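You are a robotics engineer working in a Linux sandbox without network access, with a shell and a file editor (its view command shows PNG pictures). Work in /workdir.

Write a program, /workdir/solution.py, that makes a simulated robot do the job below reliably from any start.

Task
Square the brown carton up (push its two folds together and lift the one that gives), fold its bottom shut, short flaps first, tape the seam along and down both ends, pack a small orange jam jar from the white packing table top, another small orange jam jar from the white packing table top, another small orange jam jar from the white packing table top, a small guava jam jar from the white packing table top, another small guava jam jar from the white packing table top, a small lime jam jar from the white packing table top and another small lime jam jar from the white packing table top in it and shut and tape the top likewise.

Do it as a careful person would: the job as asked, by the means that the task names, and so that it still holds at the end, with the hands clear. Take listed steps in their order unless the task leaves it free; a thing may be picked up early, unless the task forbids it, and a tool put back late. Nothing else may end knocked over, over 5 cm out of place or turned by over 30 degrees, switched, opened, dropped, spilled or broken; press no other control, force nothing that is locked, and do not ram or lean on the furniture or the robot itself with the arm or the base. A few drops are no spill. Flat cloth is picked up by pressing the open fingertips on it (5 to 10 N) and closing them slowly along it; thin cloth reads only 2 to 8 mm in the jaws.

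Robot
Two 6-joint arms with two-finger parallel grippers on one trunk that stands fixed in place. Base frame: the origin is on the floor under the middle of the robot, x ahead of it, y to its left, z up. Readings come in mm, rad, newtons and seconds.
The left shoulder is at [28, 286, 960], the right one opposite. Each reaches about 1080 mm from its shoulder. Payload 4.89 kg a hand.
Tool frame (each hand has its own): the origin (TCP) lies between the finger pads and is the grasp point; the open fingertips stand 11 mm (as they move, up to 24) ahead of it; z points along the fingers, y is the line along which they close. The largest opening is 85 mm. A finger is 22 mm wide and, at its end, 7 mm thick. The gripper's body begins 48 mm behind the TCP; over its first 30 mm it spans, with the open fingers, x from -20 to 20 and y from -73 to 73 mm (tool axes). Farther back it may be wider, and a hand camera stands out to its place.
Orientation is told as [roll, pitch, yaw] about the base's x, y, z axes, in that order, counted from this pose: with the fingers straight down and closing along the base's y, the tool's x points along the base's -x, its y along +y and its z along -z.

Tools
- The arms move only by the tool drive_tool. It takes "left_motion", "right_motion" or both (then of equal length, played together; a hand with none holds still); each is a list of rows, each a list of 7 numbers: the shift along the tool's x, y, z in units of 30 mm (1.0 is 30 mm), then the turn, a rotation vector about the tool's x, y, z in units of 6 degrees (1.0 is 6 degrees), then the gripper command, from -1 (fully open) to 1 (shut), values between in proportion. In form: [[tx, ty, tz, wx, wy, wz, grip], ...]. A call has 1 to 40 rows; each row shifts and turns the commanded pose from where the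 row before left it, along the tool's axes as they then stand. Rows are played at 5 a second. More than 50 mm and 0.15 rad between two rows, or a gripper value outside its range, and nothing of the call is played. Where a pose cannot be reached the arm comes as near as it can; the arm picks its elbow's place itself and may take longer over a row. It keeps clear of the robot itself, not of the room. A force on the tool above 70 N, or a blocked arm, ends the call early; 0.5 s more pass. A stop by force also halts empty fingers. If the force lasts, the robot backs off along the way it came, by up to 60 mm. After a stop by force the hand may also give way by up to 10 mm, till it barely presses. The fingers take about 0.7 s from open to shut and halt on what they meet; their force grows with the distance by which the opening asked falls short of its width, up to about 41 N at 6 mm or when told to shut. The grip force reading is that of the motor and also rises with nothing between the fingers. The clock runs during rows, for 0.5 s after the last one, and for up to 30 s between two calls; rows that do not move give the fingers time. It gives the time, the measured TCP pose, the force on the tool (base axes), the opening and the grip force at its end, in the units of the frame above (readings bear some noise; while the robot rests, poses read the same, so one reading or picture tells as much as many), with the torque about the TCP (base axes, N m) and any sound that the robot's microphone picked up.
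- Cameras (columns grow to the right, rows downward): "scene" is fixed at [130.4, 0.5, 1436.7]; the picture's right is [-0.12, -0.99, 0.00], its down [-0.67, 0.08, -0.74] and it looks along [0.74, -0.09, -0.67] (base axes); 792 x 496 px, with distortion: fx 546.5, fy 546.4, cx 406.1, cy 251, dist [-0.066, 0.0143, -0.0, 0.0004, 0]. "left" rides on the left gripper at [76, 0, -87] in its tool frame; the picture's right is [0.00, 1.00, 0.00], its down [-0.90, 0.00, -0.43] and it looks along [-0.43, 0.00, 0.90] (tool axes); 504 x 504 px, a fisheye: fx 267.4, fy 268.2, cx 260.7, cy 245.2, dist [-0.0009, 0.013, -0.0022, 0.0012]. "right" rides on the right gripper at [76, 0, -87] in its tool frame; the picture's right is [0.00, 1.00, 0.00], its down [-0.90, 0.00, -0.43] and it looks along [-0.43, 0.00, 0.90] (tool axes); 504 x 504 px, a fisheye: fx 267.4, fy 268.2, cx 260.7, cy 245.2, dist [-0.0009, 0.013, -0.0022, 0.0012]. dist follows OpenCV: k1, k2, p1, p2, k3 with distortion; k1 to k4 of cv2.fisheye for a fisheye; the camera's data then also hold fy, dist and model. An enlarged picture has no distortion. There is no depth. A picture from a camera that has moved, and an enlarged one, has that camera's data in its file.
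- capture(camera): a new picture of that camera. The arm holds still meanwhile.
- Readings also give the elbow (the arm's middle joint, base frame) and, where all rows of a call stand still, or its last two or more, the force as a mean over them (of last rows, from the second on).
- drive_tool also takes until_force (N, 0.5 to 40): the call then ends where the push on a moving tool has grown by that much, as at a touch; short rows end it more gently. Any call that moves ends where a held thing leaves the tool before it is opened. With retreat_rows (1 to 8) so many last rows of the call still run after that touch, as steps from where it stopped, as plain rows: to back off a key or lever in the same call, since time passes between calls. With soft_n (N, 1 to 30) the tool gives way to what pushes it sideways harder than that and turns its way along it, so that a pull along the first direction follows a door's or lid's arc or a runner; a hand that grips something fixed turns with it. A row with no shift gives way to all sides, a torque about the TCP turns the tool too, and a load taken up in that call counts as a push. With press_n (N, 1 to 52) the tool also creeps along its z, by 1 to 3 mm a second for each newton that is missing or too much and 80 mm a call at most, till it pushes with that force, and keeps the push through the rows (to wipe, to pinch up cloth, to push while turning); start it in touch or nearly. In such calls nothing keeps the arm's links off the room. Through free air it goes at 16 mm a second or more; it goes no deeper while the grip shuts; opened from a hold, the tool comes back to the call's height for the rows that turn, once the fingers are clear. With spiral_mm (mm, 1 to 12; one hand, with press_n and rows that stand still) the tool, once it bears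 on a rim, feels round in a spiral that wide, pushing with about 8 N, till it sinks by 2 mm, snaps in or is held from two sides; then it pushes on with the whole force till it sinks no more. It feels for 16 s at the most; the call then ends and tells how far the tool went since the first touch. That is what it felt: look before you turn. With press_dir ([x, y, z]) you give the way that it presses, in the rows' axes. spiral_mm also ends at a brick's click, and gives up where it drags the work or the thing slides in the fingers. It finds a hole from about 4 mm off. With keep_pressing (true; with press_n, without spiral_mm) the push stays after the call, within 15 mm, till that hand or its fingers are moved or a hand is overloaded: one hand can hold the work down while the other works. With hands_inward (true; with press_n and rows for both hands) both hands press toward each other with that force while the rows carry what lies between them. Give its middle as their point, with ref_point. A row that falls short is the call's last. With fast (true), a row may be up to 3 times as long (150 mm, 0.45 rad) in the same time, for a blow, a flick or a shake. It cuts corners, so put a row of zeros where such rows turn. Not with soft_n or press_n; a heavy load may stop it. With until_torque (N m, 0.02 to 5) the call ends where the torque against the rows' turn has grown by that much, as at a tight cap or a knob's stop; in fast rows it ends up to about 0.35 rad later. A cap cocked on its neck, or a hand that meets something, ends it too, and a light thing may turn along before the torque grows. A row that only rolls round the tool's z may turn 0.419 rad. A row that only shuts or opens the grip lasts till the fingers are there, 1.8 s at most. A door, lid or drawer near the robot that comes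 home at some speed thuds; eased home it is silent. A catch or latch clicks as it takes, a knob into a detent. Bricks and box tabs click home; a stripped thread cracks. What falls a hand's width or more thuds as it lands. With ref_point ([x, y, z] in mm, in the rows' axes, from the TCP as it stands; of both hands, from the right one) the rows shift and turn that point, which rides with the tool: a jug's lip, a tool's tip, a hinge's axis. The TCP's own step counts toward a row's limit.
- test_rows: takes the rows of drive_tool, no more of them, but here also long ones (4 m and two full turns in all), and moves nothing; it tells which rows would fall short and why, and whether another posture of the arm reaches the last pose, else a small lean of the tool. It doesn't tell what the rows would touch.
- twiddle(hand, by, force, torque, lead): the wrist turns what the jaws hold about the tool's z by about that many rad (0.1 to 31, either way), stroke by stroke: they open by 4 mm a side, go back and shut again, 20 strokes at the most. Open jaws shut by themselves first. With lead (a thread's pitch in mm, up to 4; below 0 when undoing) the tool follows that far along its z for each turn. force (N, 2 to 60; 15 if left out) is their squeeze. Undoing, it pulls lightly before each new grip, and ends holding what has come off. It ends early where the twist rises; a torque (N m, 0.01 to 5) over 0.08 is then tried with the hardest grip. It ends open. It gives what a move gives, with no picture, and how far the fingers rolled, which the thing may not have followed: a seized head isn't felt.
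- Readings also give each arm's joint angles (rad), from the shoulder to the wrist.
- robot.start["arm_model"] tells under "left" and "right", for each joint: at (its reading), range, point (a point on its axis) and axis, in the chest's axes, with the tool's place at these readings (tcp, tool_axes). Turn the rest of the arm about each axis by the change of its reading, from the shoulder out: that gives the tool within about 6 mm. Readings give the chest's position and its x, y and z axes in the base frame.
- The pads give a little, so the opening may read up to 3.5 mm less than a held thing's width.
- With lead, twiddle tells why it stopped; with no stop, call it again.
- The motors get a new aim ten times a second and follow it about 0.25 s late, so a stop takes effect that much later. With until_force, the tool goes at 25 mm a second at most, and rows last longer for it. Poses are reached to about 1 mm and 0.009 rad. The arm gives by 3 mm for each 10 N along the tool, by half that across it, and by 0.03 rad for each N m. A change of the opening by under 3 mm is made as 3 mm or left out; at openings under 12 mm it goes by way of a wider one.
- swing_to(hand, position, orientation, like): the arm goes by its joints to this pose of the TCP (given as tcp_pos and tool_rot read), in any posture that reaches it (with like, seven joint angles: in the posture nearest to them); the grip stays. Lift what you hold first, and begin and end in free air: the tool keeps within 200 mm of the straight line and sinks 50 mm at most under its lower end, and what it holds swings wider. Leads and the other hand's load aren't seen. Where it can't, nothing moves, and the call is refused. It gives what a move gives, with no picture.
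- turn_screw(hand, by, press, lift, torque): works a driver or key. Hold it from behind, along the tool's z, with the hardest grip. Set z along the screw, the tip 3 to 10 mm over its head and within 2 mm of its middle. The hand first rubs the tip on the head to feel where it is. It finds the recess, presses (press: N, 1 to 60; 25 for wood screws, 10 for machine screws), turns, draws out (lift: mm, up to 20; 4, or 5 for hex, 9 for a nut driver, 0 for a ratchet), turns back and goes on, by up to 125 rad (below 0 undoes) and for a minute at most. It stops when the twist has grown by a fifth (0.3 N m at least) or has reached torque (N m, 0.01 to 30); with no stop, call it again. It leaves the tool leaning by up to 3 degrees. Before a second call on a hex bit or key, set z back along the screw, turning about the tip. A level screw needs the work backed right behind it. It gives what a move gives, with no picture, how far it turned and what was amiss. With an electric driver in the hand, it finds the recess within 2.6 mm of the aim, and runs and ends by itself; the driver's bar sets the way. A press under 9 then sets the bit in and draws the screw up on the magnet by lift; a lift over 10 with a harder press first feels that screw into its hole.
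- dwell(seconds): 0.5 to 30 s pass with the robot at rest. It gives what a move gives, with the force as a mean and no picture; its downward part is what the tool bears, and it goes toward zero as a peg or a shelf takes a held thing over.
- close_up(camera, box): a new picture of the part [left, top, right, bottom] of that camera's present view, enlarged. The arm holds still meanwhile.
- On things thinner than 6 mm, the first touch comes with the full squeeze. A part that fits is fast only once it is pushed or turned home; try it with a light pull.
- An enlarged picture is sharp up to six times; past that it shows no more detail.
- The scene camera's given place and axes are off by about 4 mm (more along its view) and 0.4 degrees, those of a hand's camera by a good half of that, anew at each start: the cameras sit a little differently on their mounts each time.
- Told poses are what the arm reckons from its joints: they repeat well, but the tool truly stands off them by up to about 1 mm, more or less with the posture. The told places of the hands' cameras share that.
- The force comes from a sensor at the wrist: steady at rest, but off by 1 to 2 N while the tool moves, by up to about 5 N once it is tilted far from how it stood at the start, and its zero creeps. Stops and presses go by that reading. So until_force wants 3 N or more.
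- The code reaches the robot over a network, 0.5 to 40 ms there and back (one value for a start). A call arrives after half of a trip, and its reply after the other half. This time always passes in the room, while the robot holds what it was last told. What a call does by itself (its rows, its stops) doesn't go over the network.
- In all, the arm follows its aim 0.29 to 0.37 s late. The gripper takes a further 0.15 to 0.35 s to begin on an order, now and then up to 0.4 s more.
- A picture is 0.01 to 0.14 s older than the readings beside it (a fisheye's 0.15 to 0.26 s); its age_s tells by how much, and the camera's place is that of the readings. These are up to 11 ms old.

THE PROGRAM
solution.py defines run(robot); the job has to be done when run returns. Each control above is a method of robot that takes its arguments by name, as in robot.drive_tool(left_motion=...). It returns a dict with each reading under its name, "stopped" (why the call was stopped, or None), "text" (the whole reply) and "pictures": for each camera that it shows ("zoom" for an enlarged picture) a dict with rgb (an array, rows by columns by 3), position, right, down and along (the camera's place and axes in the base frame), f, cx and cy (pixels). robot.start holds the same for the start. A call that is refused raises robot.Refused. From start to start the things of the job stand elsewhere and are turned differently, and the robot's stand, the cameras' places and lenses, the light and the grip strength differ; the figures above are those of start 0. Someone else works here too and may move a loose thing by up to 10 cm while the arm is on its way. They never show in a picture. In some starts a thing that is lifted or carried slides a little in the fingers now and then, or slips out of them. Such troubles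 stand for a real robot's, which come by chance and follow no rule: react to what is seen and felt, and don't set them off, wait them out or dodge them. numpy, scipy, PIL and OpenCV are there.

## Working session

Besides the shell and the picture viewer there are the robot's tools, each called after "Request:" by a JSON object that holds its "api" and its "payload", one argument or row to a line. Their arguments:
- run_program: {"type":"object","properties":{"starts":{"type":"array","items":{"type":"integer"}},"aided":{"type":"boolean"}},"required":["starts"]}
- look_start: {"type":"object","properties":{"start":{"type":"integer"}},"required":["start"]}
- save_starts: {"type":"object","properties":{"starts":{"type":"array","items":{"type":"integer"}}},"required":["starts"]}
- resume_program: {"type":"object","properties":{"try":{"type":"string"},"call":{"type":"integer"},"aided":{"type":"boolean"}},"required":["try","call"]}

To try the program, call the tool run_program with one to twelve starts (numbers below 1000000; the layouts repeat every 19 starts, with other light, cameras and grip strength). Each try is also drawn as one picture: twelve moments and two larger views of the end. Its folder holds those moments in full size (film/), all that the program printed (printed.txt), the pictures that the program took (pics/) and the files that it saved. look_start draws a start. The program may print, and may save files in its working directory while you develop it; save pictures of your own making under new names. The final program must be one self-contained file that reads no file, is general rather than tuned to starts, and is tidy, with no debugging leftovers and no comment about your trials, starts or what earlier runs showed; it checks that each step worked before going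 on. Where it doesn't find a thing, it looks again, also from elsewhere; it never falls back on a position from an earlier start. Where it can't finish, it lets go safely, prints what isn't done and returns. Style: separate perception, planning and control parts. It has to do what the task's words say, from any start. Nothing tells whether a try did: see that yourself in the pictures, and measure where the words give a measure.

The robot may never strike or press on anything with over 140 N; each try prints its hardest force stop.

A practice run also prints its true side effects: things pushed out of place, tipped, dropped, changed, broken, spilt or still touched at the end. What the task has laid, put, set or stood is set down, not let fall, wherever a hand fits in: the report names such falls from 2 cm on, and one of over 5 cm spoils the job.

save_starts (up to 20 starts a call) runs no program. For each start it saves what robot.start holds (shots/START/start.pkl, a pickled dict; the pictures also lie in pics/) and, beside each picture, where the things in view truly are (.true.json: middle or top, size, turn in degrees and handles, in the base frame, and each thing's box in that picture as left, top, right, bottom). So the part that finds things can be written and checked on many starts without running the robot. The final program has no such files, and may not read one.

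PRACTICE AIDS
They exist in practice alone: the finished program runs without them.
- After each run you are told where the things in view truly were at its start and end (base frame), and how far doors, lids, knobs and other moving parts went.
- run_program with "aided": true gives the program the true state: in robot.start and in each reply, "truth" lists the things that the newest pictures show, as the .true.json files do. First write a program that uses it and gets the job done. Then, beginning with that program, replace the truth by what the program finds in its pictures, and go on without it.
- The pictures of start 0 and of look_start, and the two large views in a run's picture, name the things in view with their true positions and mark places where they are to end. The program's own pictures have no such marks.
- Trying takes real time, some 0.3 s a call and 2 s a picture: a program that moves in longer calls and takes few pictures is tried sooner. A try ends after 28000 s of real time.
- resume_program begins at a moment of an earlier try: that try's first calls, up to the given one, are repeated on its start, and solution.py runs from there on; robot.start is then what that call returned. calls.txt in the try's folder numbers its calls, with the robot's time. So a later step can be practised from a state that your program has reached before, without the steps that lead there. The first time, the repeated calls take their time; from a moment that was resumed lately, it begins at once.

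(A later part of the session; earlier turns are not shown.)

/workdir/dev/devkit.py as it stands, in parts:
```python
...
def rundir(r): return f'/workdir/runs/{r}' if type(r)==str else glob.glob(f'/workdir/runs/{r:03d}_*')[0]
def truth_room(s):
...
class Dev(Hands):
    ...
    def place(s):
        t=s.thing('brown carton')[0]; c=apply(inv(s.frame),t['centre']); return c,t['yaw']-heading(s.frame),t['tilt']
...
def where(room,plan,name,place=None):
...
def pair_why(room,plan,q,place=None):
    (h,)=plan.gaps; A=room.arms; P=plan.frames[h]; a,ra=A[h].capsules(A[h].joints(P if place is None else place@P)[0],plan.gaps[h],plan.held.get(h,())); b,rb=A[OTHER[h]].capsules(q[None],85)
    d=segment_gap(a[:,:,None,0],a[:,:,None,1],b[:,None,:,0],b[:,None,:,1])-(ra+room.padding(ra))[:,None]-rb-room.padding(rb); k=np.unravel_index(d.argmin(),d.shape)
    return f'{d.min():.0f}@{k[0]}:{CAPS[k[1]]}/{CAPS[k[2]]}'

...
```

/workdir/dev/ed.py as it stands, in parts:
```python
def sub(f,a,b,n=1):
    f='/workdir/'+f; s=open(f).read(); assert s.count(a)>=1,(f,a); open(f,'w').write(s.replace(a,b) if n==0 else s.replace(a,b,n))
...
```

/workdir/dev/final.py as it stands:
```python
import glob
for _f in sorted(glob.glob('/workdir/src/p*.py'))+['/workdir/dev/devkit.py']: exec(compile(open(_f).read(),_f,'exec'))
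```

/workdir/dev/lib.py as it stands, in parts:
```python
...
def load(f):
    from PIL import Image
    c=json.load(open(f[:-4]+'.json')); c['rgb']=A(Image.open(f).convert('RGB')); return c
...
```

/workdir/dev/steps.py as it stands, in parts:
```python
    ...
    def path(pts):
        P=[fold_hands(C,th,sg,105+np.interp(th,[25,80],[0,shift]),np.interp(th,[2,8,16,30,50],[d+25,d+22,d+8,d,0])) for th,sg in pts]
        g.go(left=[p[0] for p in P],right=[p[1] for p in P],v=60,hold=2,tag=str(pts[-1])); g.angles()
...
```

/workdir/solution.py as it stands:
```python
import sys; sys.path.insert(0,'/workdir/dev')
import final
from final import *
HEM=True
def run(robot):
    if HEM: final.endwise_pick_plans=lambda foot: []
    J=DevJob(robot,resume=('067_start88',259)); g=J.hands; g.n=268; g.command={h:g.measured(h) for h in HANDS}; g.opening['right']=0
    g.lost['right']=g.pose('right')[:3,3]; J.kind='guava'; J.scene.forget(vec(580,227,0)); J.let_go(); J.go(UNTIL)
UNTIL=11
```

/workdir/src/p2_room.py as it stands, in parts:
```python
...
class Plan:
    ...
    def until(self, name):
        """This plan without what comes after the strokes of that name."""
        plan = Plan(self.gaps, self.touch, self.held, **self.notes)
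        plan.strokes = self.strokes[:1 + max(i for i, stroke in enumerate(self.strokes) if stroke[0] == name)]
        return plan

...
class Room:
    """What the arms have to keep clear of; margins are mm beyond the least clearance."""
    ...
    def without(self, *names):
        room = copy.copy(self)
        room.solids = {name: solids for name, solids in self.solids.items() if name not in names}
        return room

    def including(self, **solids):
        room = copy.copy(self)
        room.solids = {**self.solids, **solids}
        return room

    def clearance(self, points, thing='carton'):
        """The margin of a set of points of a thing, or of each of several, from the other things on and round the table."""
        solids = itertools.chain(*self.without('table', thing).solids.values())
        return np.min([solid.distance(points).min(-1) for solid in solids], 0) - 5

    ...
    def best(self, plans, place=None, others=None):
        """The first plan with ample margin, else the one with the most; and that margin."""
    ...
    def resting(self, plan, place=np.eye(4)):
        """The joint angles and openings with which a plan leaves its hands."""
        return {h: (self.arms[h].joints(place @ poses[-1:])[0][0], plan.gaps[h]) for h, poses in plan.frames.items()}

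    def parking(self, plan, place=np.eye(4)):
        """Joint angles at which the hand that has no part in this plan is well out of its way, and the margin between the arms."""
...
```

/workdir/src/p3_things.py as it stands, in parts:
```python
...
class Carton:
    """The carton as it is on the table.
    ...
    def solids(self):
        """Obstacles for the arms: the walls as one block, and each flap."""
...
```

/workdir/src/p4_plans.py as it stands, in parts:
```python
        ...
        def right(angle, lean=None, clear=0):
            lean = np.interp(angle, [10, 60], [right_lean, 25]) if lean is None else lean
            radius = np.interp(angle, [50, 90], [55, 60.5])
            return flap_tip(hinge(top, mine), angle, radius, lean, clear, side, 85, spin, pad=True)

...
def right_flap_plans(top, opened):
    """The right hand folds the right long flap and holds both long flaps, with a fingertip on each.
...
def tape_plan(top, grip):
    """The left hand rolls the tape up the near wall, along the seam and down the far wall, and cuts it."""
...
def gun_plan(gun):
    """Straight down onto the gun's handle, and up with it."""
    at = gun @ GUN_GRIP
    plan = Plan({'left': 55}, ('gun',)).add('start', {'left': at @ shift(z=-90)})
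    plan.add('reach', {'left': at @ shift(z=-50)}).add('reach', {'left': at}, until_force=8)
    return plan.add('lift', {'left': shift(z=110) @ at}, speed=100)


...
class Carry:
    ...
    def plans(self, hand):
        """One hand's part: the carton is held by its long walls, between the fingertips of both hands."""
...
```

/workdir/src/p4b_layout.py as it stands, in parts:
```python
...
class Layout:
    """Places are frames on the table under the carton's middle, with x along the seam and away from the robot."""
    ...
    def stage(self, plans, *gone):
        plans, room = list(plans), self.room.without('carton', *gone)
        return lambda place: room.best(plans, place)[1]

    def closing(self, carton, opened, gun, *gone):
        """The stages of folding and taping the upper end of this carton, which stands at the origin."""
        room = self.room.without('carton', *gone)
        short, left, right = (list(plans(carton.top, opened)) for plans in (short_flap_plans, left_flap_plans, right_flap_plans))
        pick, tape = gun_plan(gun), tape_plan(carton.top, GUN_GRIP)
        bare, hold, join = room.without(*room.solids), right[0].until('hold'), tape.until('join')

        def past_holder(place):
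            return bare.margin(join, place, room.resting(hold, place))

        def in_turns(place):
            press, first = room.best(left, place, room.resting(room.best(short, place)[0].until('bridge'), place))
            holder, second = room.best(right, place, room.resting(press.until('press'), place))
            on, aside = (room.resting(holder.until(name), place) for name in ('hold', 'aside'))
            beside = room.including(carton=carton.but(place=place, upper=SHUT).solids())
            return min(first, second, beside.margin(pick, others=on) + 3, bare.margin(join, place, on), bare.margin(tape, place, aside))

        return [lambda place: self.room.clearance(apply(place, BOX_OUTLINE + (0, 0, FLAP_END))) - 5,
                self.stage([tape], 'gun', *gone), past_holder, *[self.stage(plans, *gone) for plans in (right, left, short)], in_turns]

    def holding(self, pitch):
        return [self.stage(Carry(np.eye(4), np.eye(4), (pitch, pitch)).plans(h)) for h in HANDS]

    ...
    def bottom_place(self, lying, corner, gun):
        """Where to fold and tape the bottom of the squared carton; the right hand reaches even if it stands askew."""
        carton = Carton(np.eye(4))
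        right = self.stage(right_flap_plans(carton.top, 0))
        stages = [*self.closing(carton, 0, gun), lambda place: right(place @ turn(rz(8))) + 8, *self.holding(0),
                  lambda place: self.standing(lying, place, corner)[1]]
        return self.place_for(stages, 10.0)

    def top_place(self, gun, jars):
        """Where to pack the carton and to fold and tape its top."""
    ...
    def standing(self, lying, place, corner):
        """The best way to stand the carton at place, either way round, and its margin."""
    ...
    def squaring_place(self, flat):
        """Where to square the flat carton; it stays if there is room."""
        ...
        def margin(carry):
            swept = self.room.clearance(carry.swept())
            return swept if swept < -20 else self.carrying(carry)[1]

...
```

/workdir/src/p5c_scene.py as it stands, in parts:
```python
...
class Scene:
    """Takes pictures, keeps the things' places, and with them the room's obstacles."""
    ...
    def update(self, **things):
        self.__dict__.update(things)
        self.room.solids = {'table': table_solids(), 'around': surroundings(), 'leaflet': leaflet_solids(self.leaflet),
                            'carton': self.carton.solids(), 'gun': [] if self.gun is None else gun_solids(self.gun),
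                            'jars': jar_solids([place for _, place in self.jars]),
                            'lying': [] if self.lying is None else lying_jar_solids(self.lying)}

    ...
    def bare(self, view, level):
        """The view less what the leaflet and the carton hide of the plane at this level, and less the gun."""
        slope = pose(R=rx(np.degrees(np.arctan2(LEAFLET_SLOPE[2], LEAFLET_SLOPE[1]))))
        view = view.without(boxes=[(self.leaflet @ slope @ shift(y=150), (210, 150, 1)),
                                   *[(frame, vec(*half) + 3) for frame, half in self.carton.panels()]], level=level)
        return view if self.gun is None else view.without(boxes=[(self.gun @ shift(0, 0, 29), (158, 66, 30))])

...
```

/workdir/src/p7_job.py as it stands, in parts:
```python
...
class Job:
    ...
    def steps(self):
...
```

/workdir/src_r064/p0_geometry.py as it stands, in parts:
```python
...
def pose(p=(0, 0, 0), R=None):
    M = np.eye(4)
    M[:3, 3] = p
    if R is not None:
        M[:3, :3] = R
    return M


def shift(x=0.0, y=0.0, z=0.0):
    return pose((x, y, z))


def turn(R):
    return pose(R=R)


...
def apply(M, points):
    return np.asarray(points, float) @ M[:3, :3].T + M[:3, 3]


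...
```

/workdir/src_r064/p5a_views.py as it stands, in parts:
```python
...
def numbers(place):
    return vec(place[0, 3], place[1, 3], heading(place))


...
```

```bash
cd /workdir && ./dr "8 13 12 0 1 2 3 4 5 6" "16 18 7 9 10 11 14 15 17"
```

```text
8: (285,216,112) (280,232,130) DONE robot 639s cpu 31s ends [0.49, 0.3, 0.48, 0.3] 
13: (280,245,116) (268,233,123) DONE robot 633s cpu 33s 4:13s ends [0.49, 0.3, 0.48, 0.3] 
12: (340,138,105) (280,138,105) DONE robot 672s cpu 27s ends [0.48, 0.48, 0.48, 0.48] 
0: (340,108,85) (340,109,95) DONE robot 684s cpu 23s ends [0.49, 0.48, 0.48, 0.48] 
1: (310,138,105) (310,138,105) DONE robot 605s cpu 32s 4:22s ends [0.48, 0.48, 0.48, 0.48] 
2: (400,118,105) (310,118,105) DONE robot 673s cpu 28s ends [0.48, 0.48, 0.48, 0.48] 
3: (400,108,85) (310,128,95) DONE robot 701s cpu 26s ends [0.3, 0.48, 0.48, 0.48] 
4: (340,118,105) (310,118,105) DONE robot 674s cpu 30s ends [0.48, 0.48, 0.48, 0.48] | tight ['square the carton: 3 l gun 3'] 
5: (370,118,105) (310,138,105) DONE robot 658s cpu 37s 4:18s ends [0.48, 0.48, 0.48, 0.48] 
6: (370,108,95) (310,138,105) DONE robot 705s cpu 31s ends [0.49, 0.48, 0.48, 0.48] 
16: (280,191,110) (280,182,126) DONE robot 636s cpu 30s ends [0.49, 0.3, 0.48, 0.3] | tight ['square the carton: 3 l gun 3'] 
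18: (280,219,130) (273,212,130) DONE robot 641s cpu 37s 4:17s ends [0.48, 0.3, 0.48, 0.3] 
7: (370,109,95) (310,129,95) DONE robot 674s cpu 24s ends [0.48, 0.48, 0.48, 0.48] | tight ['square the carton: 1 l gun 1'] 
9: (430,138,105) (340,138,105) DONE robot 660s cpu 33s 2:13s ends [0.48, 0.48, 0.48, 0.48] 
10: (430,118,106) (310,144,116) DONE robot 680s cpu 38s 4:18s ends [0.48, 0.48, 0.48, 0.48] 
11: (430,138,105) (310,138,105) DONE robot 648s cpu 27s ends [0.48, 0.48, 0.48, 0.48] 
14: (370,138,105) (310,118,105) DONE robot 637s cpu 31s ends [0.48, 0.48, 0.48, 0.48] 
15: (430,138,105) (340,143,115) DONE robot 624s cpu 37s 4:17s ends [0.48, 0.48, 0.48, 0.48] 
17: (400,108,85) (310,108,95) DONE robot 690s cpu 29s ends [0.49, 0.48, 0.48, 0.48] 
```

```bash
cd /workdir && export OMP_NUM_THREADS=1 OPENBLAS_NUM_THREADS=1 && cat > dev/t_b18.py <<'E'
import sys; sys.path.insert(0,'/workdir/dev')
from final import *
P=builtins.print
for run in sys.argv[1:]:
    H=pickle.load(open(rundir(run)+'/steps.pkl','rb')); st=[s for s in H.values() if s['done']==2][0]
    room=Room(inv(st['hands'][2])@shift(0,0,960)); sc=Scene.__new__(Scene); sc.room=room; sc.lying=None
    sc.update(**{**st['things'],'carton':Carton(**st['things']['carton'])}); L=Layout(room); c=sc.carton
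    t=time.process_time(); place,m=L.bottom_place(c.lying,c.corner,sc.gun); t=time.process_time()-t
    carton=Carton(np.eye(4)); right=L.stage(right_flap_plans(carton.top,0))
    S=[*L.closing(carton,0,sc.gun),lambda p:right(p@turn(rz(8)))+8,*L.holding(0),lambda p:L.standing(c.lying,p,c.corner)[1]]
    for p in (place,pose((280,220,0),rz(120)),pose((280,219,0),rz(130)),pose((276,206,0),rz(113))): P(run,numbers(p).round(),round(m),f'{t:.0f}s',[round(float(s(p))) for s in S])
E
python dev/t_b18.py 067_start18 067_start13 067_start16; ls -d runs/*/steps.pkl | grep -E 'start(18|37|56|75|94)/'
```

```text
067_start18 [280. 219. 130.] -5 7s [-2, 15, 12, 15, 15, 15, 1, 23, 15, 15, -5]
067_start18 [280. 220. 120.] -5 7s [-2, 15, 16, 15, 15, 15, 3, 23, 15, 15, -5]
067_start18 [280. 219. 130.] -5 7s [-2, 15, 12, 15, 15, 15, 1, 23, 15, 15, -5]
067_start18 [276. 206. 113.] -5 7s [9, 15, 13, 15, 15, 15, 4, 23, 15, 15, -3]
067_start13 [277. 246. 112.] 5 9s [5, 8, 15, 15, 15, 13, 6, 23, 15, 15, 8]
067_start13 [280. 220. 120.] 5 9s [12, 15, 9, 15, 15, 15, -13, 23, 15, 15, 11]
067_start13 [280. 219. 130.] 5 9s [8, 15, -22, 15, 15, 15, -36, 23, 15, 15, 6]
067_start13 [276. 206. 113.] 5 9s [14, 15, -7, 15, 15, 15, -24, 23, 15, 15, 13]
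067_start16 [280. 191. 110.] 10 6s [14, 10, 14, 15, 15, 15, 10, 23, 15, 15, 16]
067_start16 [280. 220. 120.] 10 6s [-10, 15, 15, 15, 15, 15, 10, 23, 15, 15, -5]
067_start16 [280. 219. 130.] 10 6s [-10, 15, 13, 15, 15, 15, 10, 23, 15, 15, -5]
067_start16 [276. 206. 113.] 10 6s [-3, 12, 14, 15, 15, 15, 10, 23, 15, 15, 1]
runs/051_start18/steps.pkl
runs/052_start18/steps.pkl
runs/063_start18/steps.pkl
runs/067_start18/steps.pkl
```

```bash
cd /workdir && export OMP_NUM_THREADS=1 OPENBLAS_NUM_THREADS=1 && cat >> dev/t_b18.py <<'E'
    plan,_=L.standing(c.lying,place,c.corner); P(why(room,plan),room.parking(plan)[1],{n:where(room,plan,n) for n in ('leaflet','gun','jars')})
    for a in (105,112,120,130):
        for u in (265,280,295):
            P(a,u,*[(lambda r:f'{min(r):4.0f}#{np.argmin(r):<2}')([s(pose((u,v,0),rz(a))) for s in S]) for v in (170,185,195,205,220)],flush=True)
E
timeout 500 python dev/t_b18.py 067_start18 | tail -13
```

```text
l self 4 37.98152731950907 {'leaflet': 'l leaflet0 set:13 f1 240', 'gun': 'l gun0 reach:2 knuck 105', 'jars': 'l jars0 reach:2 knuck 206'}
105 265  -42#6   -27#6   -16#6    -5#6    -3#10
105 280  -52#6   -35#6   -24#6   -13#6    -4#10
105 295  -59#6   -42#6   -31#6   -19#6    -6#1 
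112 265  -35#6   -18#6    -7#6    -2#10   -4#0 
112 280  -40#6   -23#6   -12#6    -3#10   -5#10
112 295  -43#6   -26#6   -15#6    -5#10   -5#10
120 265  -21#6   -11#6    -5#6    -3#10   -4#10
120 280  -31#6   -21#6   -14#6    -7#6    -5#10
120 295  -39#6   -29#6   -22#6   -15#6    -5#10
130 265  -24#6   -14#6    -8#6    -4#10   -5#10
130 280  -26#6   -16#6   -10#6    -5#10   -5#10
130 295  -33#6   -25#6   -21#6   -16#6    -9#6 
```

```bash
cd /workdir && export OMP_NUM_THREADS=1 OPENBLAS_NUM_THREADS=1 && cat dev/t_tol.py | head -30; grep -E "carton v|plan " runs/067_start18/log.txt | sed -n 1,22p | cut -c1-130; cat > dev/t_b18b.py <<'E'
exec(open('/workdir/dev/t_b18.py').read().split("    for p in (place")[0])
rng=np.random.default_rng(0); E=[pose((rng.normal()*3,rng.normal()*3-rng.uniform(0,10),0),rz(rng.normal()*2.5)) for _ in range(40)]
for p in (pose((280,220,0),rz(120)),pose((280,219,0),rz(130)),pose((276,206,0),rz(113)),pose((270,210,0),rz(118))):
    R=np.array([[s(p@e) for s in S[:7]] for e in E]); P(numbers(p),np.percentile(R,10,axis=0).round(),(R[:,1:].min(1)<-6).mean())
E
python dev/t_b18b.py 067_start18
```

```text
import sys,time; sys.path.insert(0,'/workdir/dev')
from final import *
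for s in map(int,sys.argv[1:]):
    t=time.process_time()
    F,room,gun,flat,jars=truth_room(s); L=Layout(room); goal,_=L.squaring_place(flat); lying=Carton(goal@shift(115),None,85).lying
    place,m=L.bottom_place(lying,85,gun); t=time.process_time()-t; S=L.closing(Carton(np.eye(4)),0,gun); N=['clear','alone','past','right','left','short','turns']
    def at(p):
        v=[st(p) for st in S]; k=int(np.argmin(v)); return f'{v[k]:.0f}{N[k][0] if v[k]<0 else ""}'
    builtins.print(s,numbers(place).round(0),f'{m:.0f} {t:.0f}s','| y6,0,-6,-12',*[at(place@shift(0,y)) for y in (6,0,-6,-12)],'| askew y13,0,-13,-24',*[at(place@pose((0,y,0),rz(8))) for y in (13,0,-13,-24)],'| -3deg',at(place@pose((0,-12,0),rz(-3))),flush=True)
   plan feel the table r carton 15
   plan slide the carton r self 24
   carton v13 q0.73 [290.3 142.9  -2.1] moved [ 0.3  2.9 -2.1] c2.0 [-0.3  0.1 -0.1 -0. ] | err [-0.9 -0.6 -7.2] max 35.4 bw=178 l
   plan square the carton r self 1
   carton v18 q0.85 [400.6 138.8  -2. ] moved [-4.7 -0.1  0.2] c84.4 [ 0.3 -0.4  0.  -0.9] | err [-0.8 -0.6  1.2] max 2.0 bw=95 lw
   plan stand the carton l self 4
   carton v22 q0.79 [268.  202.8 110.3] moved [-1.3  0.4  0.2] c88.8 [0.9 0.1 0.  1.4] | err [-1.3  1.2 -0.3] max 3.3 
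   plan fold the short flaps pair -9
   carton v26 q0.90 [269.5 204.4 112.3] moved [ 1. -2.  2.] c91.7 [97.  97.  -1.2 -1.5] | err [-0.1  0.2 -0.3] max 1.8 bw=88 lbf=1
   plan fold the left flap l self 96
   carton v27 q0.78 [279.1 206.8 111.9] moved [-1.5 -9.8 -0.3] c93.3 [90.2 89.9  2.6 88.6] | err [-1.7 -1.7 -0.3] max 3.7 bw=88 lw
   plan fold the right flap r carton 62
   carton v28 q0.72 [275.8 206.2 113.1] moved [0.7 3.3 1.2] c91.7 [90.  90.  90.1 90.1] | err [-1.   1.6 -0.3] max 2.4 bw=88 fbf=8
   plan take the gun l table 7
   plan tape l table 89
   carton v34 q0.92 [273.5 205.4 112.7] moved [ 0.2  2.5 -0.4] c92.7 [90.  90.  89.9 90.1] | err [-0.5 -0.6 -0.3] max 1.0 bw=88 lw
   plan carry the carton l gun 14
   carton v41 q0.67 [278.4 139.8 115.2] moved [-2.7  3.   0.1] c92.7 [90.  90.  89.4 90. ] | err [ -0.8 -10.2 -10.3] max 69.6 bw=8
   carton v43 q0.68 [277.4 139.6 115.4] moved [-2.4  4.   0.3] c93.4 [90.  90.  89.4 89.8] | err [-0.2  5.3  0.8] max 8.8 bw=88 rw
   carton v45 q0.68 [279.8 140.7 115.5] moved [-2.4  1.3  0.4] c93.1 [90.  90.  89.3 89.9] | err [-0.2  2.6  0.8] max 6.1 bw=88 rw
   plan carry the carton l gun 6
   carton v50 q0.93 [274.2 212.6 131.5] moved [-0.8  1.7  1.4] c86.8 [0.3 0.6 1.1 1.2] | err [-0.9  1.3 -0.6] max 2.2 bw=88 lw=92 
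[280. 220. 120.] [-8. 15. 14. 15. 15. 15. -2.] 0.0
[280. 219. 130.] [-10.  15.   1.  15.  15.  15. -13.] 0.4
[276. 206. 113.] [ 9.  9.  8. 15. 15. 15. -4.] 0.025
[270. 210. 118.] [ 2. 15. 14. 15. 15. 15. -3.] 0.0
```

```bash
cd /workdir && export OMP_NUM_THREADS=1 OPENBLAS_NUM_THREADS=1 && cat > dev/t_tol2.py <<'E'
import sys,time; sys.path.insert(0,'/workdir/dev')
from final import *
P=builtins.print
N=['clear','alone','past','right','left','short','turns']
for s in map(int,sys.argv[1:]):
    F,room,gun,flat,jars=truth_room(s); L=Layout(room); goal,_=L.squaring_place(flat); lying=Carton(goal@shift(115),None,85).lying; out=[]
    for top in (0,1):
        t=time.process_time(); place,m=L.top_place(gun,[p for _,p in jars]) if top else L.bottom_place(lying,85,gun); t=time.process_time()-t
        c=Carton(np.eye(4),upper=(-SPREAD_REST,)*4,lower=SHUT) if top else Carton(np.eye(4)); S=L.closing(c,SPREAD_REST*top,gun,*['jars']*top)
        rng=np.random.default_rng(0); E=[pose((rng.normal()*3,rng.normal()*3-(0 if top else rng.uniform(0,10)),0),rz(rng.normal()*(1.8 if top else 2.5))) for _ in range(30)]
        R=np.array([[st(place@e) for st in S[1:]] for e in E]); k=np.percentile(R,10,axis=0)
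        out.append(f'{numbers(place).round(0)} m{m:.0f} {t:.0f}s p10 {k.min():.0f} {N[k.argmin()+1]} fail {(R.min(1)<-6).mean():.2f} |')
    P(s,*out,flush=True)
E
timeout 570 python dev/t_tol2.py 18 8 12 0 1 2 3 4 5 6 > /tmp/a.txt 2>&1 & timeout 570 python dev/t_tol2.py 13 16 7 9 10 11 14 15 17 > /tmp/b.txt 2>&1; wait; cat /tmp/a.txt /tmp/b.txt
```

```text
18 [280. 219. 130.] m-5 6s p10 -14 turns fail 0.40 | [273. 212. 130.] m4 12s p10 -3 turns fail 0.03 |
8 [285. 221. 113.] m10 8s p10 4 turns fail 0.00 | [280. 232. 130.] m8 9s p10 2 turns fail 0.00 |
12 [340. 138. 105.] m10 8s p10 10 turns fail 0.00 | [280. 138. 105.] m8 1s p10 4 turns fail 0.00 |
0 [340. 108.  85.] m10 4s p10 10 turns fail 0.00 | [340. 109.  95.] m9 2s p10 3 right fail 0.00 |
1 [310. 138. 105.] m11 0s p10 -9 turns fail 0.20 | [310. 138. 105.] m9 2s p10 9 alone fail 0.00 |
2 [400. 118. 105.] m10 8s p10 10 turns fail 0.00 | [310. 118. 105.] m9 1s p10 9 alone fail 0.00 |
3 [400. 108.  85.] m10 6s p10 10 turns fail 0.00 | [310. 128.  95.] m9 2s p10 6 alone fail 0.00 |
4 [340. 118. 105.] m10 7s p10 10 turns fail 0.00 | [310. 118. 105.] m9 1s p10 9 alone fail 0.00 |
5 [370. 118. 105.] m10 8s p10 10 turns fail 0.00 | [310. 138. 105.] m9 1s p10 9 alone fail 0.00 |
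6 [370. 108.  95.] m10 7s p10 10 turns fail 0.00 | [310. 138. 105.] m7 1s p10 0 right fail 0.00 |
13 [280. 245. 116.] m2 8s p10 1 turns fail 0.00 | [268. 233. 123.] m2 9s p10 -7 turns fail 0.13 |
16 [280. 191. 110.] m10 6s p10 6 alone fail 0.00 | [280. 182. 126.] m8 8s p10 4 turns fail 0.00 |
7 [370. 109.  95.] m10 1s p10 10 turns fail 0.00 | [310. 129.  95.] m8 2s p10 9 alone fail 0.00 |
9 [430. 138. 105.] m10 12s p10 10 turns fail 0.00 | [340. 138. 105.] m9 1s p10 9 alone fail 0.00 |
10 [430. 118. 106.] m9 6s p10 9 turns fail 0.00 | [310. 144. 116.] m9 2s p10 2 right fail 0.00 |
11 [430. 138. 105.] m10 10s p10 10 turns fail 0.00 | [310. 138. 105.] m9 1s p10 6 alone fail 0.00 |
14 [370. 138. 105.] m10 10s p10 10 turns fail 0.00 | [310. 118. 105.] m9 2s p10 9 alone fail 0.00 |
15 [460. 138. 105.] m9 9s p10 10 turns fail 0.00 | [340. 143. 115.] m9 2s p10 9 alone fail 0.00 |
17 [400. 108.  85.] m10 5s p10 10 turns fail 0.00 | [310. 108.  95.] m9 1s p10 7 alone fail 0.00 |
```

```bash
cd /workdir && export OMP_NUM_THREADS=1 OPENBLAS_NUM_THREADS=1 && cat > dev/t_tol3.py <<'E'
import sys,time; sys.path.insert(0,'/workdir/dev')
from final import *
P=builtins.print
for s,top,p in ((1,0,(310,138,105)),(1,0,(310,129,95)),(18,0,(280,219,130)),(13,1,(268,233,123))):
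    F,room,gun,flat,jars=truth_room(s); room=room.without(*['jars']*top); opened=SPREAD_REST*top
    carton=Carton(np.eye(4),upper=(-SPREAD_REST,)*4,lower=SHUT) if top else Carton(np.eye(4))
    short, left, right = (list(plans(carton.top, opened)) for plans in (short_flap_plans, left_flap_plans, right_flap_plans))
    pick, tape = gun_plan(gun), tape_plan(carton.top, GUN_GRIP); bare=room.without(*room.solids); join=tape.until('join')
    for e in ((0,0,0),(0,-10,0),(0,5,0),(5,0,0),(-5,0,0),(0,0,4),(0,0,-4)):
        place=pose((*p[:2],0),rz(p[2]))@pose((*e[:2],0),rz(e[2]))
        press, first = room.best(left, place, room.resting(room.best(short, place)[0].until('bridge'), place))
        holder, second = room.best(right, place, room.resting(press.until('press'), place))
        on, aside = (room.resting(holder.until(name), place) for name in ('hold', 'aside'))
        beside = room.including(carton=carton.but(place=place, upper=SHUT).solids())
        P(s,p,e,vec(first, second, beside.margin(pick, others=on) + 3, bare.margin(join, place, on), bare.margin(tape, place, aside)).round(),left.index(press),right.index(holder),pair_why(room,pick,on['right'][0]),where(beside,pick,'carton'),pair_why(room,holder,room.resting(press.until('press'),place)['left'][0],place))
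E
python dev/t_tol3.py
```

```text
1 (310, 138, 105) (0, 0, 0) [15. 15. 11. 12. 16.] 0 0 78@3:knuck/f1 l carton8 reach:2 knuck 31 -7@16:f1/f1
1 (310, 138, 105) (0, -10, 0) [15. 15. 11. 12. 10.] 0 0 88@3:knuck/f1 l carton8 reach:2 knuck 40 -7@16:f1/f1
1 (310, 138, 105) (0, 5, 0) [15. 15. 11. 13. 18.] 0 0 73@3:knuck/f1 l carton8 reach:2 knuck 26 -7@16:f1/f1
1 (310, 138, 105) (5, 0, 0) [15. 15. 11. 13. 16.] 0 0 79@3:knuck/f1 l carton8 reach:2 knuck 31 -7@16:f1/f1
1 (310, 138, 105) (-5, 0, 0) [15. 15. 11. 12. 15.] 0 0 78@3:knuck/f1 l carton8 reach:2 knuck 31 -7@16:f1/f1
1 (310, 138, 105) (0, 0, 4) [15. 15. 11. 11. -9.] 0 0 77@3:knuck/f1 l carton8 reach:2 knuck 30 -7@16:f1/f1
1 (310, 138, 105) (0, 0, -4) [15. 15. 11. 14. 39.] 0 0 80@3:knuck/f1 l carton8 reach:2 knuck 31 -7@16:f1/f1
1 (310, 129, 95) (0, 0, 0) [15. 15. 11. 16. 67.] 0 0 80@3:knuck/f1 l carton8 reach:2 knuck 30 -7@16:f1/f1
1 (310, 129, 95) (0, -10, 0) [15. 15. 11. 16. 68.] 0 0 89@3:knuck/f1 l carton8 reach:2 knuck 39 -7@16:f1/f1
1 (310, 129, 95) (0, 5, 0) [15. 15. 11. 15. 66.] 0 0 75@3:knuck/f1 l carton8 reach:2 knuck 25 -7@16:f1/f1
1 (310, 129, 95) (5, 0, 0) [15. 15. 11. 15. 66.] 0 0 81@3:knuck/f1 l carton8 reach:2 knuck 30 -7@16:f1/f1
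1 (310, 129, 95) (-5, 0, 0) [15. 15. 11. 16. 68.] 0 0 79@3:knuck/f1 l carton8 reach:2 knuck 30 -7@16:f1/f1
1 (310, 129, 95) (0, 0, 4) [15. 15. 11. 15. 50.] 0 0 78@3:knuck/f1 l carton8 reach:2 knuck 30 -7@16:f1/f1
1 (310, 129, 95) (0, 0, -4) [15. 15. 11. 14. 58.] 0 0 81@3:knuck/f1 l carton7 start:0 knuck 29 -7@16:f1/f1
18 (280, 219, 130) (0, 0, 0) [15. 15. 10. 12.  1.] 0 0 93@3:knuck/f1 l carton8 reach:2 knuck 43 -7@16:f1/f1
18 (280, 219, 130) (0, -10, 0) [15. 15. 10. 12. -2.] 0 0 102@3:knuck/f1 l carton8 reach:2 knuck 53 -7@16:f1/f1
18 (280, 219, 130) (0, 5, 0) [15. 15. 10. 13.  3.] 0 0 88@3:knuck/f1 l carton8 reach:2 knuck 38 -7@16:f1/f1
18 (280, 219, 130) (5, 0, 0) [15. 15. 10. 13.  5.] 0 0 94@3:knuck/f1 l carton8 reach:2 knuck 43 -7@16:f1/f1
18 (280, 219, 130) (-5, 0, 0) [15. 15. 10. 11. -3.] 0 0 92@3:knuck/f1 l carton8 reach:2 knuck 43 -7@16:f1/f1
18 (280, 219, 130) (0, 0, 4) [ 15.  15.  10.   2. -12.] 0 0 91@3:knuck/f1 l carton8 reach:2 f1 43 -7@16:f1/f1
18 (280, 219, 130) (0, 0, -4) [15. 15. 10. 13.  1.] 0 0 94@3:knuck/f1 l carton8 reach:2 knuck 42 -7@16:f1/f1
13 (268, 233, 123) (0, 0, 0) [15. 15. 10.  7.  1.] 0 0 67@0:w2/upper l carton7 reach:2 knuck 32 -7@22:f1/f1
13 (268, 233, 123) (0, -10, 0) [15. 15. 10.  5. -1.] 0 0 67@1:w2/b1 l carton7 reach:2 knuck 42 -7@22:f1/f1
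13 (268, 233, 123) (0, 5, 0) [15. 15. 10.  8.  1.] 0 0 67@0:w2/upper l carton7 reach:2 knuck 27 -7@22:f1/f1
13 (268, 233, 123) (5, 0, 0) [15. 15. 10. 11.  6.] 0 0 67@0:w2/upper l carton7 reach:2 knuck 32 -7@22:f1/f1
13 (268, 233, 123) (-5, 0, 0) [15. 15. 10.  3. -3.] 0 0 67@0:w2/upper l carton7 reach:2 knuck 32 -7@22:f1/f1
13 (268, 233, 123) (0, 0, 4) [ 15.  15.  10.  -4. -11.] 0 0 66@0:w2/upper l carton7 reach:2 knuck 34 -7@22:f1/f1
13 (268, 233, 123) (0, 0, -4) [15. 15. 10.  7. -2.] 0 0 67@1:w2/b1 l carton7 reach:2 knuck 29 -7@22:f1/f1
```

```bash
cd /workdir && export OMP_NUM_THREADS=1 OPENBLAS_NUM_THREADS=1 && python - <<'E'
import sys; sys.path.insert(0,'dev')
from ed import *
sub('src/p4b_layout.py','''        return [lambda place: self.room.clearance(apply(place, BOX_OUTLINE + (0, 0, FLAP_END))) - 5,
                self.stage([tape], 'gun', *gone), past_holder, *[self.stage(plans, *gone) for plans in (right, left, short)], in_turns]
''','''        def askew(place):
            return in_turns(place @ turn(rz(4))) + 4

        return [lambda place: self.room.clearance(apply(place, BOX_OUTLINE + (0, 0, FLAP_END))) - 5, self.stage([tape], 'gun', *gone),
                past_holder, *[self.stage(plans, *gone) for plans in (right, left, short)], in_turns, askew]
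''')
sub('dev/t_tol2.py','for st in S[1:]]','for st in S[1:7]]')
E
timeout 570 python dev/t_tol2.py 18 8 12 0 1 2 3 4 5 6 > /tmp/a.txt 2>&1 & timeout 570 python dev/t_tol2.py 13 16 7 9 10 11 14 15 17 > /tmp/b.txt 2>&1; wait; cat /tmp/a.txt /tmp/b.txt
```

```text
18 [280. 220. 120.] m-5 7s p10 -1 turns fail 0.00 | [268. 212. 128.] m2 12s p10 1 turns fail 0.00 |
8 [280. 216. 112.] m9 7s p10 4 turns fail 0.00 | [280. 232. 126.] m9 10s p10 9 turns fail 0.00 |
12 [340. 138. 105.] m10 9s p10 10 turns fail 0.00 | [280. 138. 105.] m8 1s p10 4 turns fail 0.00 |
0 [340. 108.  85.] m10 5s p10 10 turns fail 0.00 | [310. 109.  95.] m9 2s p10 9 alone fail 0.00 |
1 [280. 163. 105.] m11 1s p10 9 turns fail 0.00 | [310. 138. 105.] m9 2s p10 9 alone fail 0.00 |
2 [400. 118. 105.] m10 6s p10 10 turns fail 0.00 | [310. 118. 105.] m9 1s p10 9 alone fail 0.00 |
3 [400. 108.  85.] m10 5s p10 10 turns fail 0.00 | [310. 128.  95.] m9 1s p10 6 alone fail 0.00 |
4 [340. 118. 105.] m10 6s p10 10 turns fail 0.00 | [310. 118. 105.] m9 1s p10 9 alone fail 0.00 |
5 [370. 118. 105.] m10 6s p10 10 turns fail 0.00 | [310. 138. 105.] m9 1s p10 9 alone fail 0.00 |
6 [370. 108.  95.] m10 5s p10 10 turns fail 0.00 | [310. 118. 105.] m9 1s p10 9 alone fail 0.00 |
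13 [280. 245. 116.] m2 8s p10 1 turns fail 0.00 | [268. 233. 120.] m-2 11s p10 -4 turns fail 0.03 |
16 [280. 191. 110.] m10 6s p10 6 alone fail 0.00 | [280. 182. 126.] m8 9s p10 4 turns fail 0.00 |
7 [370. 109.  95.] m10 1s p10 10 turns fail 0.00 | [310. 129.  95.] m8 2s p10 9 alone fail 0.00 |
9 [430. 138. 105.] m10 13s p10 10 turns fail 0.00 | [340. 138. 105.] m9 1s p10 9 alone fail 0.00 |
10 [430. 118. 106.] m9 6s p10 9 turns fail 0.00 | [310. 124. 116.] m9 2s p10 9 alone fail 0.00 |
11 [430. 138. 105.] m10 6s p10 10 turns fail 0.00 | [310. 138. 105.] m9 1s p10 6 alone fail 0.00 |
14 [370. 138. 105.] m10 6s p10 10 turns fail 0.00 | [310. 118. 105.] m9 1s p10 9 alone fail 0.00 |
15 [460. 138. 105.] m9 7s p10 10 turns fail 0.00 | [340. 143. 115.] m9 2s p10 9 alone fail 0.00 |
17 [400. 108.  85.] m10 4s p10 10 turns fail 0.00 | [310. 108.  95.] m9 2s p10 7 alone fail 0.00 |
```

```bash
cd /workdir && W=250 ./dr "-n1 8 13 12 0 1 2 3 4 5 6" "-n1 16 18 7 9 10 11 14 15 17" | sed 's/ends \[[^]]*\]//'
```

```text
8: (279,217,111) (285,234,128) DONE robot 644s cpu 26s  
13: (279,244,117) (262,230,120) DONE robot 642s cpu 29s 4:13s  
12: (339,142,104) (278,137,106) DONE robot 672s cpu 20s  | tight ['take the gun: 3 l carton 3'] 
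0: (338,107,86) (310,110,96) DONE robot 689s cpu 18s  
1: (278,162,106) (312,138,106) DONE robot 602s cpu 24s 4:16s  
2: (397,126,105) (309,117,105) DONE robot 683s cpu 21s  
3: (399,107,83) (309,129,97) DONE robot 691s cpu 20s  
4: (342,117,106) (307,115,105) DONE robot 673s cpu 22s  | tight ['square the carton: 3 l gun 3'] 
5: (366,118,105) (310,136,104) DONE robot 659s cpu 26s  
6: (367,108,94) (312,119,105) DONE robot 711s cpu 21s  
16: (283,190,110) (285,186,127) DONE robot 633s cpu 22s  | tight ['square the carton: 2 r jars 2'] 
18: (280,222,121) (269,214,131) DONE robot 655s cpu 29s 4:14s  
7: (368,106,96) (306,130,94) DONE robot 674s cpu 18s  | tight ['square the carton: -1 l gun -1'] 
9: (427,139,106) (340,137,104) DONE robot 659s cpu 24s  
10: (430,120,106) (310,125,115) DONE robot 680s cpu 30s 4:15s  
11: (434,137,105) (311,133,104) DONE robot 649s cpu 22s  
14: (368,134,104) (309,118,105) DONE robot 637s cpu 22s  
15: (425,139,105) (338,142,116) DONE robot 628s cpu 27s 4:12s  
17: (399,108,87) (311,110,96) DONE robot 693s cpu 22s  
```

```bash
cd /workdir && ./build && python dev/unused.py; python -m pyflakes solution.py 2>/dev/null | head; awk 'length>140' solution.py | wc -l; grep -nE "open\(|pickle|truth|start [0-9]|run [0-9]|TODO|debug" solution.py | head; head -30 solution.py; rm -rf src_r070; cp -r src src_r070
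```

```text
2816 solution.py
unused: ['run']
duplicate top-level: []
unused local __init__ low
unused local __init__ high
unused local capsules gap
unused local margins points
unused local margins parts
unused local without names
unused local clearance points
unused local resting place
unused local __init__ q
unused local jar_solids corners
unused local carried frame
undefined top self
unused local raised height
unused local at frame
unused local at z
unused local moved poses
unused local stand_way lying
unused local stand_way place
unused local right_flap_plans shut
unused local pack_plans top
unused local pack_plans floor
unused local holding pitch
unused local standing corner
unused local gun_spot hub
unused local free goal
unused local feet spot
unused local colour_score marks
unused local colour_score moved
unused local box_edges step
unused local lambda x
unused local lambda eye
unused local lambda x
unused local fit_edges pieces
unused local misses middles
unused local fit_mounts x
unused local lambda eye
unused local barest_spots around
unused local find_carton reach
unused local find_carton off
unused local find_loose_jar reach
unused local calibrate doubts
unused local forget place
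unused local see_jars rim
unused local grip rows
unused local move i
unused local move a
unused local move b
unused local follow index
unused local follow p
unused local drive done
unused local reaches index
unused local feel_table spots
long lines: [(233, 134), (371, 131), (842, 133), (940, 138), (1050, 132), (1092, 136), (1097, 134), (1136, 131), (1197, 139), (1200, 136), (1224, 131), (1349, 133), (1665, 131), (2789, 132)]
0
"""Square a flat carton up, fold and tape its bottom, pack seven jam jars in it, and fold and tape its top.

The parts, in order: geometry and models; planning (room, motions, layout); perception; control; the job.
Nothing is taken for granted about where things are: the table is found first, and its frame is the work frame.
"""

import contextlib
import copy
import dataclasses
import functools
import itertools
import re
import time

import cv2
import numpy as np
from scipy.spatial.transform import Rotation

HANDS = ('left', 'right')
OTHER = {'left': 'right', 'right': 'left'}
DOWN = np.diag([-1.0, 1.0, -1.0])
UP = np.array([0.0, 0.0, 1.0])


class Trouble(Exception):
    """A step could not be done, or did not hold up to its check."""


# ----------------------------------------------------------------------------
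# Geometry: poses are 4 x 4 matrices, lengths in mm, angles in degrees
```

Request:
{"api": "run_program", "payload": {
  "starts": [100,101,102,103,104,105,106,107,108,109,110,111]
}}

```text
start 100: the program ran to its end; ended at 811 s after 440 calls; force stops 0; side effects: none; picture: runs/070_start100/film.png
truly, at the start (base frame, mm): small orange jam jar middle [807.0, -137.0, 766.0], turned -57.0 degrees; brown carton inside top [571.0, 118.0, 813.0], turned -22.0 degrees; small orange jam jar middle [673.0, -82.0, 766.0], turned -61.0 degrees; small orange jam jar middle [776.0, -71.0, 766.0], turned -47.0 degrees; small guava jam jar middle [834.0, -14.0, 766.0], turned -49.0 degrees; small guava jam jar middle [858.0, -87.0, 766.0], turned -56.0 degrees; small lime jam jar middle [964.0, -6.0, 766.0], turned -32.0 degrees; small lime jam jar middle [878.0, 40.0, 766.0], turned -64.0 degrees; ice pop mould middle [968.0, -190.0, 942.0], turned -41.0 degrees; carton leaflet middle [891.0, 279.0, 873.0], turned -42.0 degrees; brown carton front top flap middle [614.0, 225.0, 742.0], turned to 0.0 degrees (shut 90.0, open 0.0); brown carton left top flap middle [580.0, 235.0, 748.0], turned to 0.0 degrees (shut 90.0, open 0.0); brown carton back top flap middle [744.0, 173.0, 751.0], turned to 0.0 degrees (shut 90.0, open 0.0); brown carton left wall middle [552.0, 165.0, 748.0], turned to 2.0 degrees (shut 90.0, open 0.0); brown carton right top flap middle [775.0, 157.0, 744.0], turned to -0.0 degrees (shut 90.0, open 0.0); ice pop mould middle [1016.0, -238.0, 942.0], turned -48.0 degrees
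truly, at the end (base frame, mm): brown carton middle [621.0, 110.0, 785.0], turned -119.0 degrees; brown carton left top flap middle [594.0, 210.0, 824.0], turned to 90.0 degrees (shut 90.0, open 0.0); brown carton right top flap middle [526.0, 84.0, 824.0], turned to 90.0 degrees (shut 90.0, open 0.0); brown carton left wall middle [612.0, 240.0, 785.0], turned to 92.1 degrees (shut 90.0, open 0.0); brown carton right wall middle [507.0, 54.0, 785.0], turned to 92.1 degrees (shut 90.0, open 0.0); brown carton front top flap middle [590.0, 127.0, 828.0], turned to 90.3 degrees (shut 90.0, open 0.0); brown carton back top flap middle [530.0, 167.0, 828.0], turned to 90.3 degrees (shut 90.0, open 0.0); carton leaflet middle [891.0, 279.0, 873.0], turned -42.0 degrees; brown carton back wall middle [499.0, 185.0, 785.0], turned to 87.9 degrees (shut 90.0, open 0.0); red tape gun middle [451.0, 332.0, 769.0], turned 51.0 degrees
truly, parts that move: brown carton front top flap turns from 90 (shut) to 0 (open) degrees: 0 at the start, -95.1 to 90.3 on the way, 90.3 at the end; brown carton left top flap turns from 90 (shut) to 0 (open) degrees: 0 at the start, -100 to 102.4 on the way, 90 at the end; brown carton back top flap turns from 90 (shut) to 0 (open) degrees: 0 at the start, -97.8 to 90.7 on the way, 90.3 at the end; brown carton left wall turns from 90 (shut) to 0 (open) degrees: 2 at the start, 2 to 135 on the way, 92.1 at the end; brown carton right top flap turns from 90 (shut) to 0 (open) degrees: -0 at the start, -97.2 to 101.7 on the way, 90 at the end; brown carton left bottom flap turns from 90 (shut) to 0 (open) degrees: 0 at the start, -0.7 to 103.3 on the way, 89.7 at the end; brown carton back wall turns from 90 (shut) to 0 (open) degrees: 178 at the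 start, 45 to 178 on the way, 87.9 at the end; brown carton back bottom flap turns from 90 (shut) to 0 (open) degrees: 0 at the start, -1.4 to 90.8 on the way, 90 at the end
The carton is packed and taped.

start 101: the program ran to its end; ended at 849 s after 471 calls; force stops 0; side effects: none; picture: runs/070_start101/film.png
truly, at the start (base frame, mm): small orange jam jar middle [766.0, -174.0, 766.0], turned -60.0 degrees; brown carton inside top [674.0, 60.0, 813.0], turned -26.0 degrees; small orange jam jar middle [848.0, -132.0, 766.0], turned -34.0 degrees; small orange jam jar middle [876.0, -217.0, 766.0], turned -25.0 degrees; small guava jam jar middle [929.0, -151.0, 766.0], turned -34.0 degrees; small guava jam jar middle [905.0, -80.0, 766.0], turned -49.0 degrees; small lime jam jar middle [997.0, -114.0, 766.0], turned -20.0 degrees; small lime jam jar middle [979.0, -14.0, 766.0], turned -41.0 degrees; brown carton left top flap middle [691.0, 176.0, 748.0], turned to 0.0 degrees (shut 90.0, open 0.0); brown carton left wall middle [659.0, 109.0, 748.0], turned to 2.0 degrees (shut 90.0, open 0.0); red tape gun middle [528.0, 269.0, 769.0], turned 50.0 degrees; brown carton front top flap middle [725.0, 165.0, 742.0], turned to 0.0 degrees (shut 90.0, open 0.0); brown carton left bottom flap middle [626.0, 41.0, 748.0], turned to 0.0 degrees (shut 90.0, open 0.0); brown carton front bottom flap middle [656.0, 22.0, 742.0], turned to 0.0 degrees (shut 90.0, open 0.0); carton leaflet middle [895.0, 300.0, 873.0], turned -44.0 degrees; ice pop mould middle [1039.0, -261.0, 942.0], turned -41.0 degrees
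truly, at the end (base frame, mm): brown carton middle [692.0, 37.0, 785.0], turned -119.0 degrees; brown carton left top flap middle [664.0, 138.0, 824.0], turned to 90.0 degrees (shut 90.0, open 0.0); brown carton right top flap middle [597.0, 12.0, 824.0], turned to 90.0 degrees (shut 90.0, open 0.0); brown carton left wall middle [683.0, 168.0, 785.0], turned to 92.5 degrees (shut 90.0, open 0.0); brown carton right wall middle [578.0, -18.0, 785.0], turned to 92.5 degrees (shut 90.0, open 0.0); brown carton front top flap middle [661.0, 55.0, 828.0], turned to 90.3 degrees (shut 90.0, open 0.0); brown carton back top flap middle [601.0, 95.0, 828.0], turned to 90.3 degrees (shut 90.0, open 0.0); carton leaflet middle [895.0, 300.0, 873.0], turned -44.0 degrees; brown carton back wall middle [569.0, 113.0, 785.0], turned to 87.5 degrees (shut 90.0, open 0.0); red tape gun middle [530.0, 274.0, 769.0], turned 51.0 degrees
truly, parts that move: brown carton left top flap turns from 90 (shut) to 0 (open) degrees: 0 at the start, -98.3 to 102.6 on the way, 90 at the end; brown carton left wall turns from 90 (shut) to 0 (open) degrees: 2 at the start, 2 to 135 on the way, 92.5 at the end; brown carton front top flap turns from 90 (shut) to 0 (open) degrees: 0 at the start, -96.3 to 90.3 on the way, 90.3 at the end; brown carton left bottom flap turns from 90 (shut) to 0 (open) degrees: 0 at the start, -3.1 to 104 on the way, 89.7 at the end; brown carton front bottom flap turns from 90 (shut) to 0 (open) degrees: 0 at the start, -1.5 to 90.2 on the way, 90 at the end; brown carton back bottom flap turns from 90 (shut) to 0 (open) degrees: 0 at the start, -1.5 to 90.8 on the way, 90 at the end; brown carton right bottom flap turns from 90 (shut) to 0 (open) degrees: -0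 at the start, -0.1 to 102 on the way, 89.7 at the end; brown carton back wall turns from 90 (shut) to 0 (open) degrees: 178 at the start, 45 to 178 on the way, 87.5 at the end
The carton is packed and taped.

start 102: the program ran to its end; ended at 836 s after 474 calls; force stops 0; side effects: none; picture: runs/070_start102/film.png
truly, at the start (base frame, mm): small orange jam jar middle [693.0, -36.0, 766.0], turned -81.0 degrees; brown carton inside top [606.0, 270.0, 813.0], turned -57.0 degrees; small orange jam jar middle [774.0, -90.0, 766.0], turned -75.0 degrees; small orange jam jar middle [749.0, 41.0, 766.0], turned -35.0 degrees; small guava jam jar middle [859.0, -32.0, 766.0], turned -60.0 degrees; small guava jam jar middle [826.0, 72.0, 766.0], turned -39.0 degrees; small lime jam jar middle [905.0, 134.0, 766.0], turned -55.0 degrees; small lime jam jar middle [913.0, 20.0, 766.0], turned -10.0 degrees; carton leaflet middle [895.0, 360.0, 873.0], turned -47.0 degrees; brown carton left top flap middle [680.0, 361.0, 748.0], turned to 0.0 degrees (shut 90.0, open 0.0); brown carton front top flap middle [702.0, 334.0, 742.0], turned to 0.0 degrees (shut 90.0, open 0.0); brown carton left wall middle [617.0, 320.0, 748.0], turned to 2.0 degrees (shut 90.0, open 0.0); brown carton back top flap middle [779.0, 218.0, 751.0], turned to 0.0 degrees (shut 90.0, open 0.0); brown carton back wall middle [714.0, 174.0, 751.0], turned to 178.0 degrees (shut 90.0, open 0.0); brown carton left bottom flap middle [555.0, 279.0, 748.0], turned to 0.0 degrees (shut 90.0, open 0.0); brown carton right top flap middle [796.0, 186.0, 744.0], turned to -0.0 degrees (shut 90.0, open 0.0)
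truly, at the end (base frame, mm): brown carton middle [596.0, 146.0, 785.0], turned -129.0 degrees; brown carton left top flap middle [586.0, 250.0, 824.0], turned to 90.0 degrees (shut 90.0, open 0.0); brown carton right top flap middle [499.0, 137.0, 824.0], turned to 90.0 degrees (shut 90.0, open 0.0); brown carton right wall middle [475.0, 111.0, 785.0], turned to 92.5 degrees (shut 90.0, open 0.0); brown carton left wall middle [610.0, 277.0, 785.0], turned to 92.5 degrees (shut 90.0, open 0.0); brown carton front top flap middle [569.0, 169.0, 828.0], turned to 90.3 degrees (shut 90.0, open 0.0); brown carton back top flap middle [516.0, 219.0, 828.0], turned to 90.3 degrees (shut 90.0, open 0.0); brown carton back wall middle [489.0, 241.0, 785.0], turned to 87.5 degrees (shut 90.0, open 0.0); carton leaflet middle [895.0, 360.0, 873.0], turned -47.0 degrees; brown carton front bottom flap middle [569.0, 169.0, 742.0], turned to 90.0 degrees (shut 90.0, open 0.0); red tape gun middle [457.0, 405.0, 769.0], turned 53.0 degrees
truly, parts that move: brown carton left top flap turns from 90 (shut) to 0 (open) degrees: 0 at the start, -98.6 to 104.7 on the way, 90 at the end; brown carton front top flap turns from 90 (shut) to 0 (open) degrees: 0 at the start, -95.9 to 90.3 on the way, 90.3 at the end; brown carton left wall turns from 90 (shut) to 0 (open) degrees: 2 at the start, 2 to 135 on the way, 92.5 at the end; brown carton back top flap turns from 90 (shut) to 0 (open) degrees: 0 at the start, -96.7 to 90.7 on the way, 90.3 at the end; brown carton back wall turns from 90 (shut) to 0 (open) degrees: 178 at the start, 45 to 178 on the way, 87.5 at the end; brown carton left bottom flap turns from 90 (shut) to 0 (open) degrees: 0 at the start, -2.8 to 103.3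 on the way, 89.7 at the end; brown carton right top flap turns from 90 (shut) to 0 (open) degrees: -0 at the start, -97.3 to 104.4 on the way, 90 at the end; brown carton front bottom flap turns from 90 (shut) to 0 (open) degrees: 0 at the start, -1.5 to 90.3 on the way, 90 at the end
The carton is packed and taped.

start 103: the program ran to its end; ended at 784 s after 416 calls; force stops 0; side effects: none; picture: runs/070_start103/film.png
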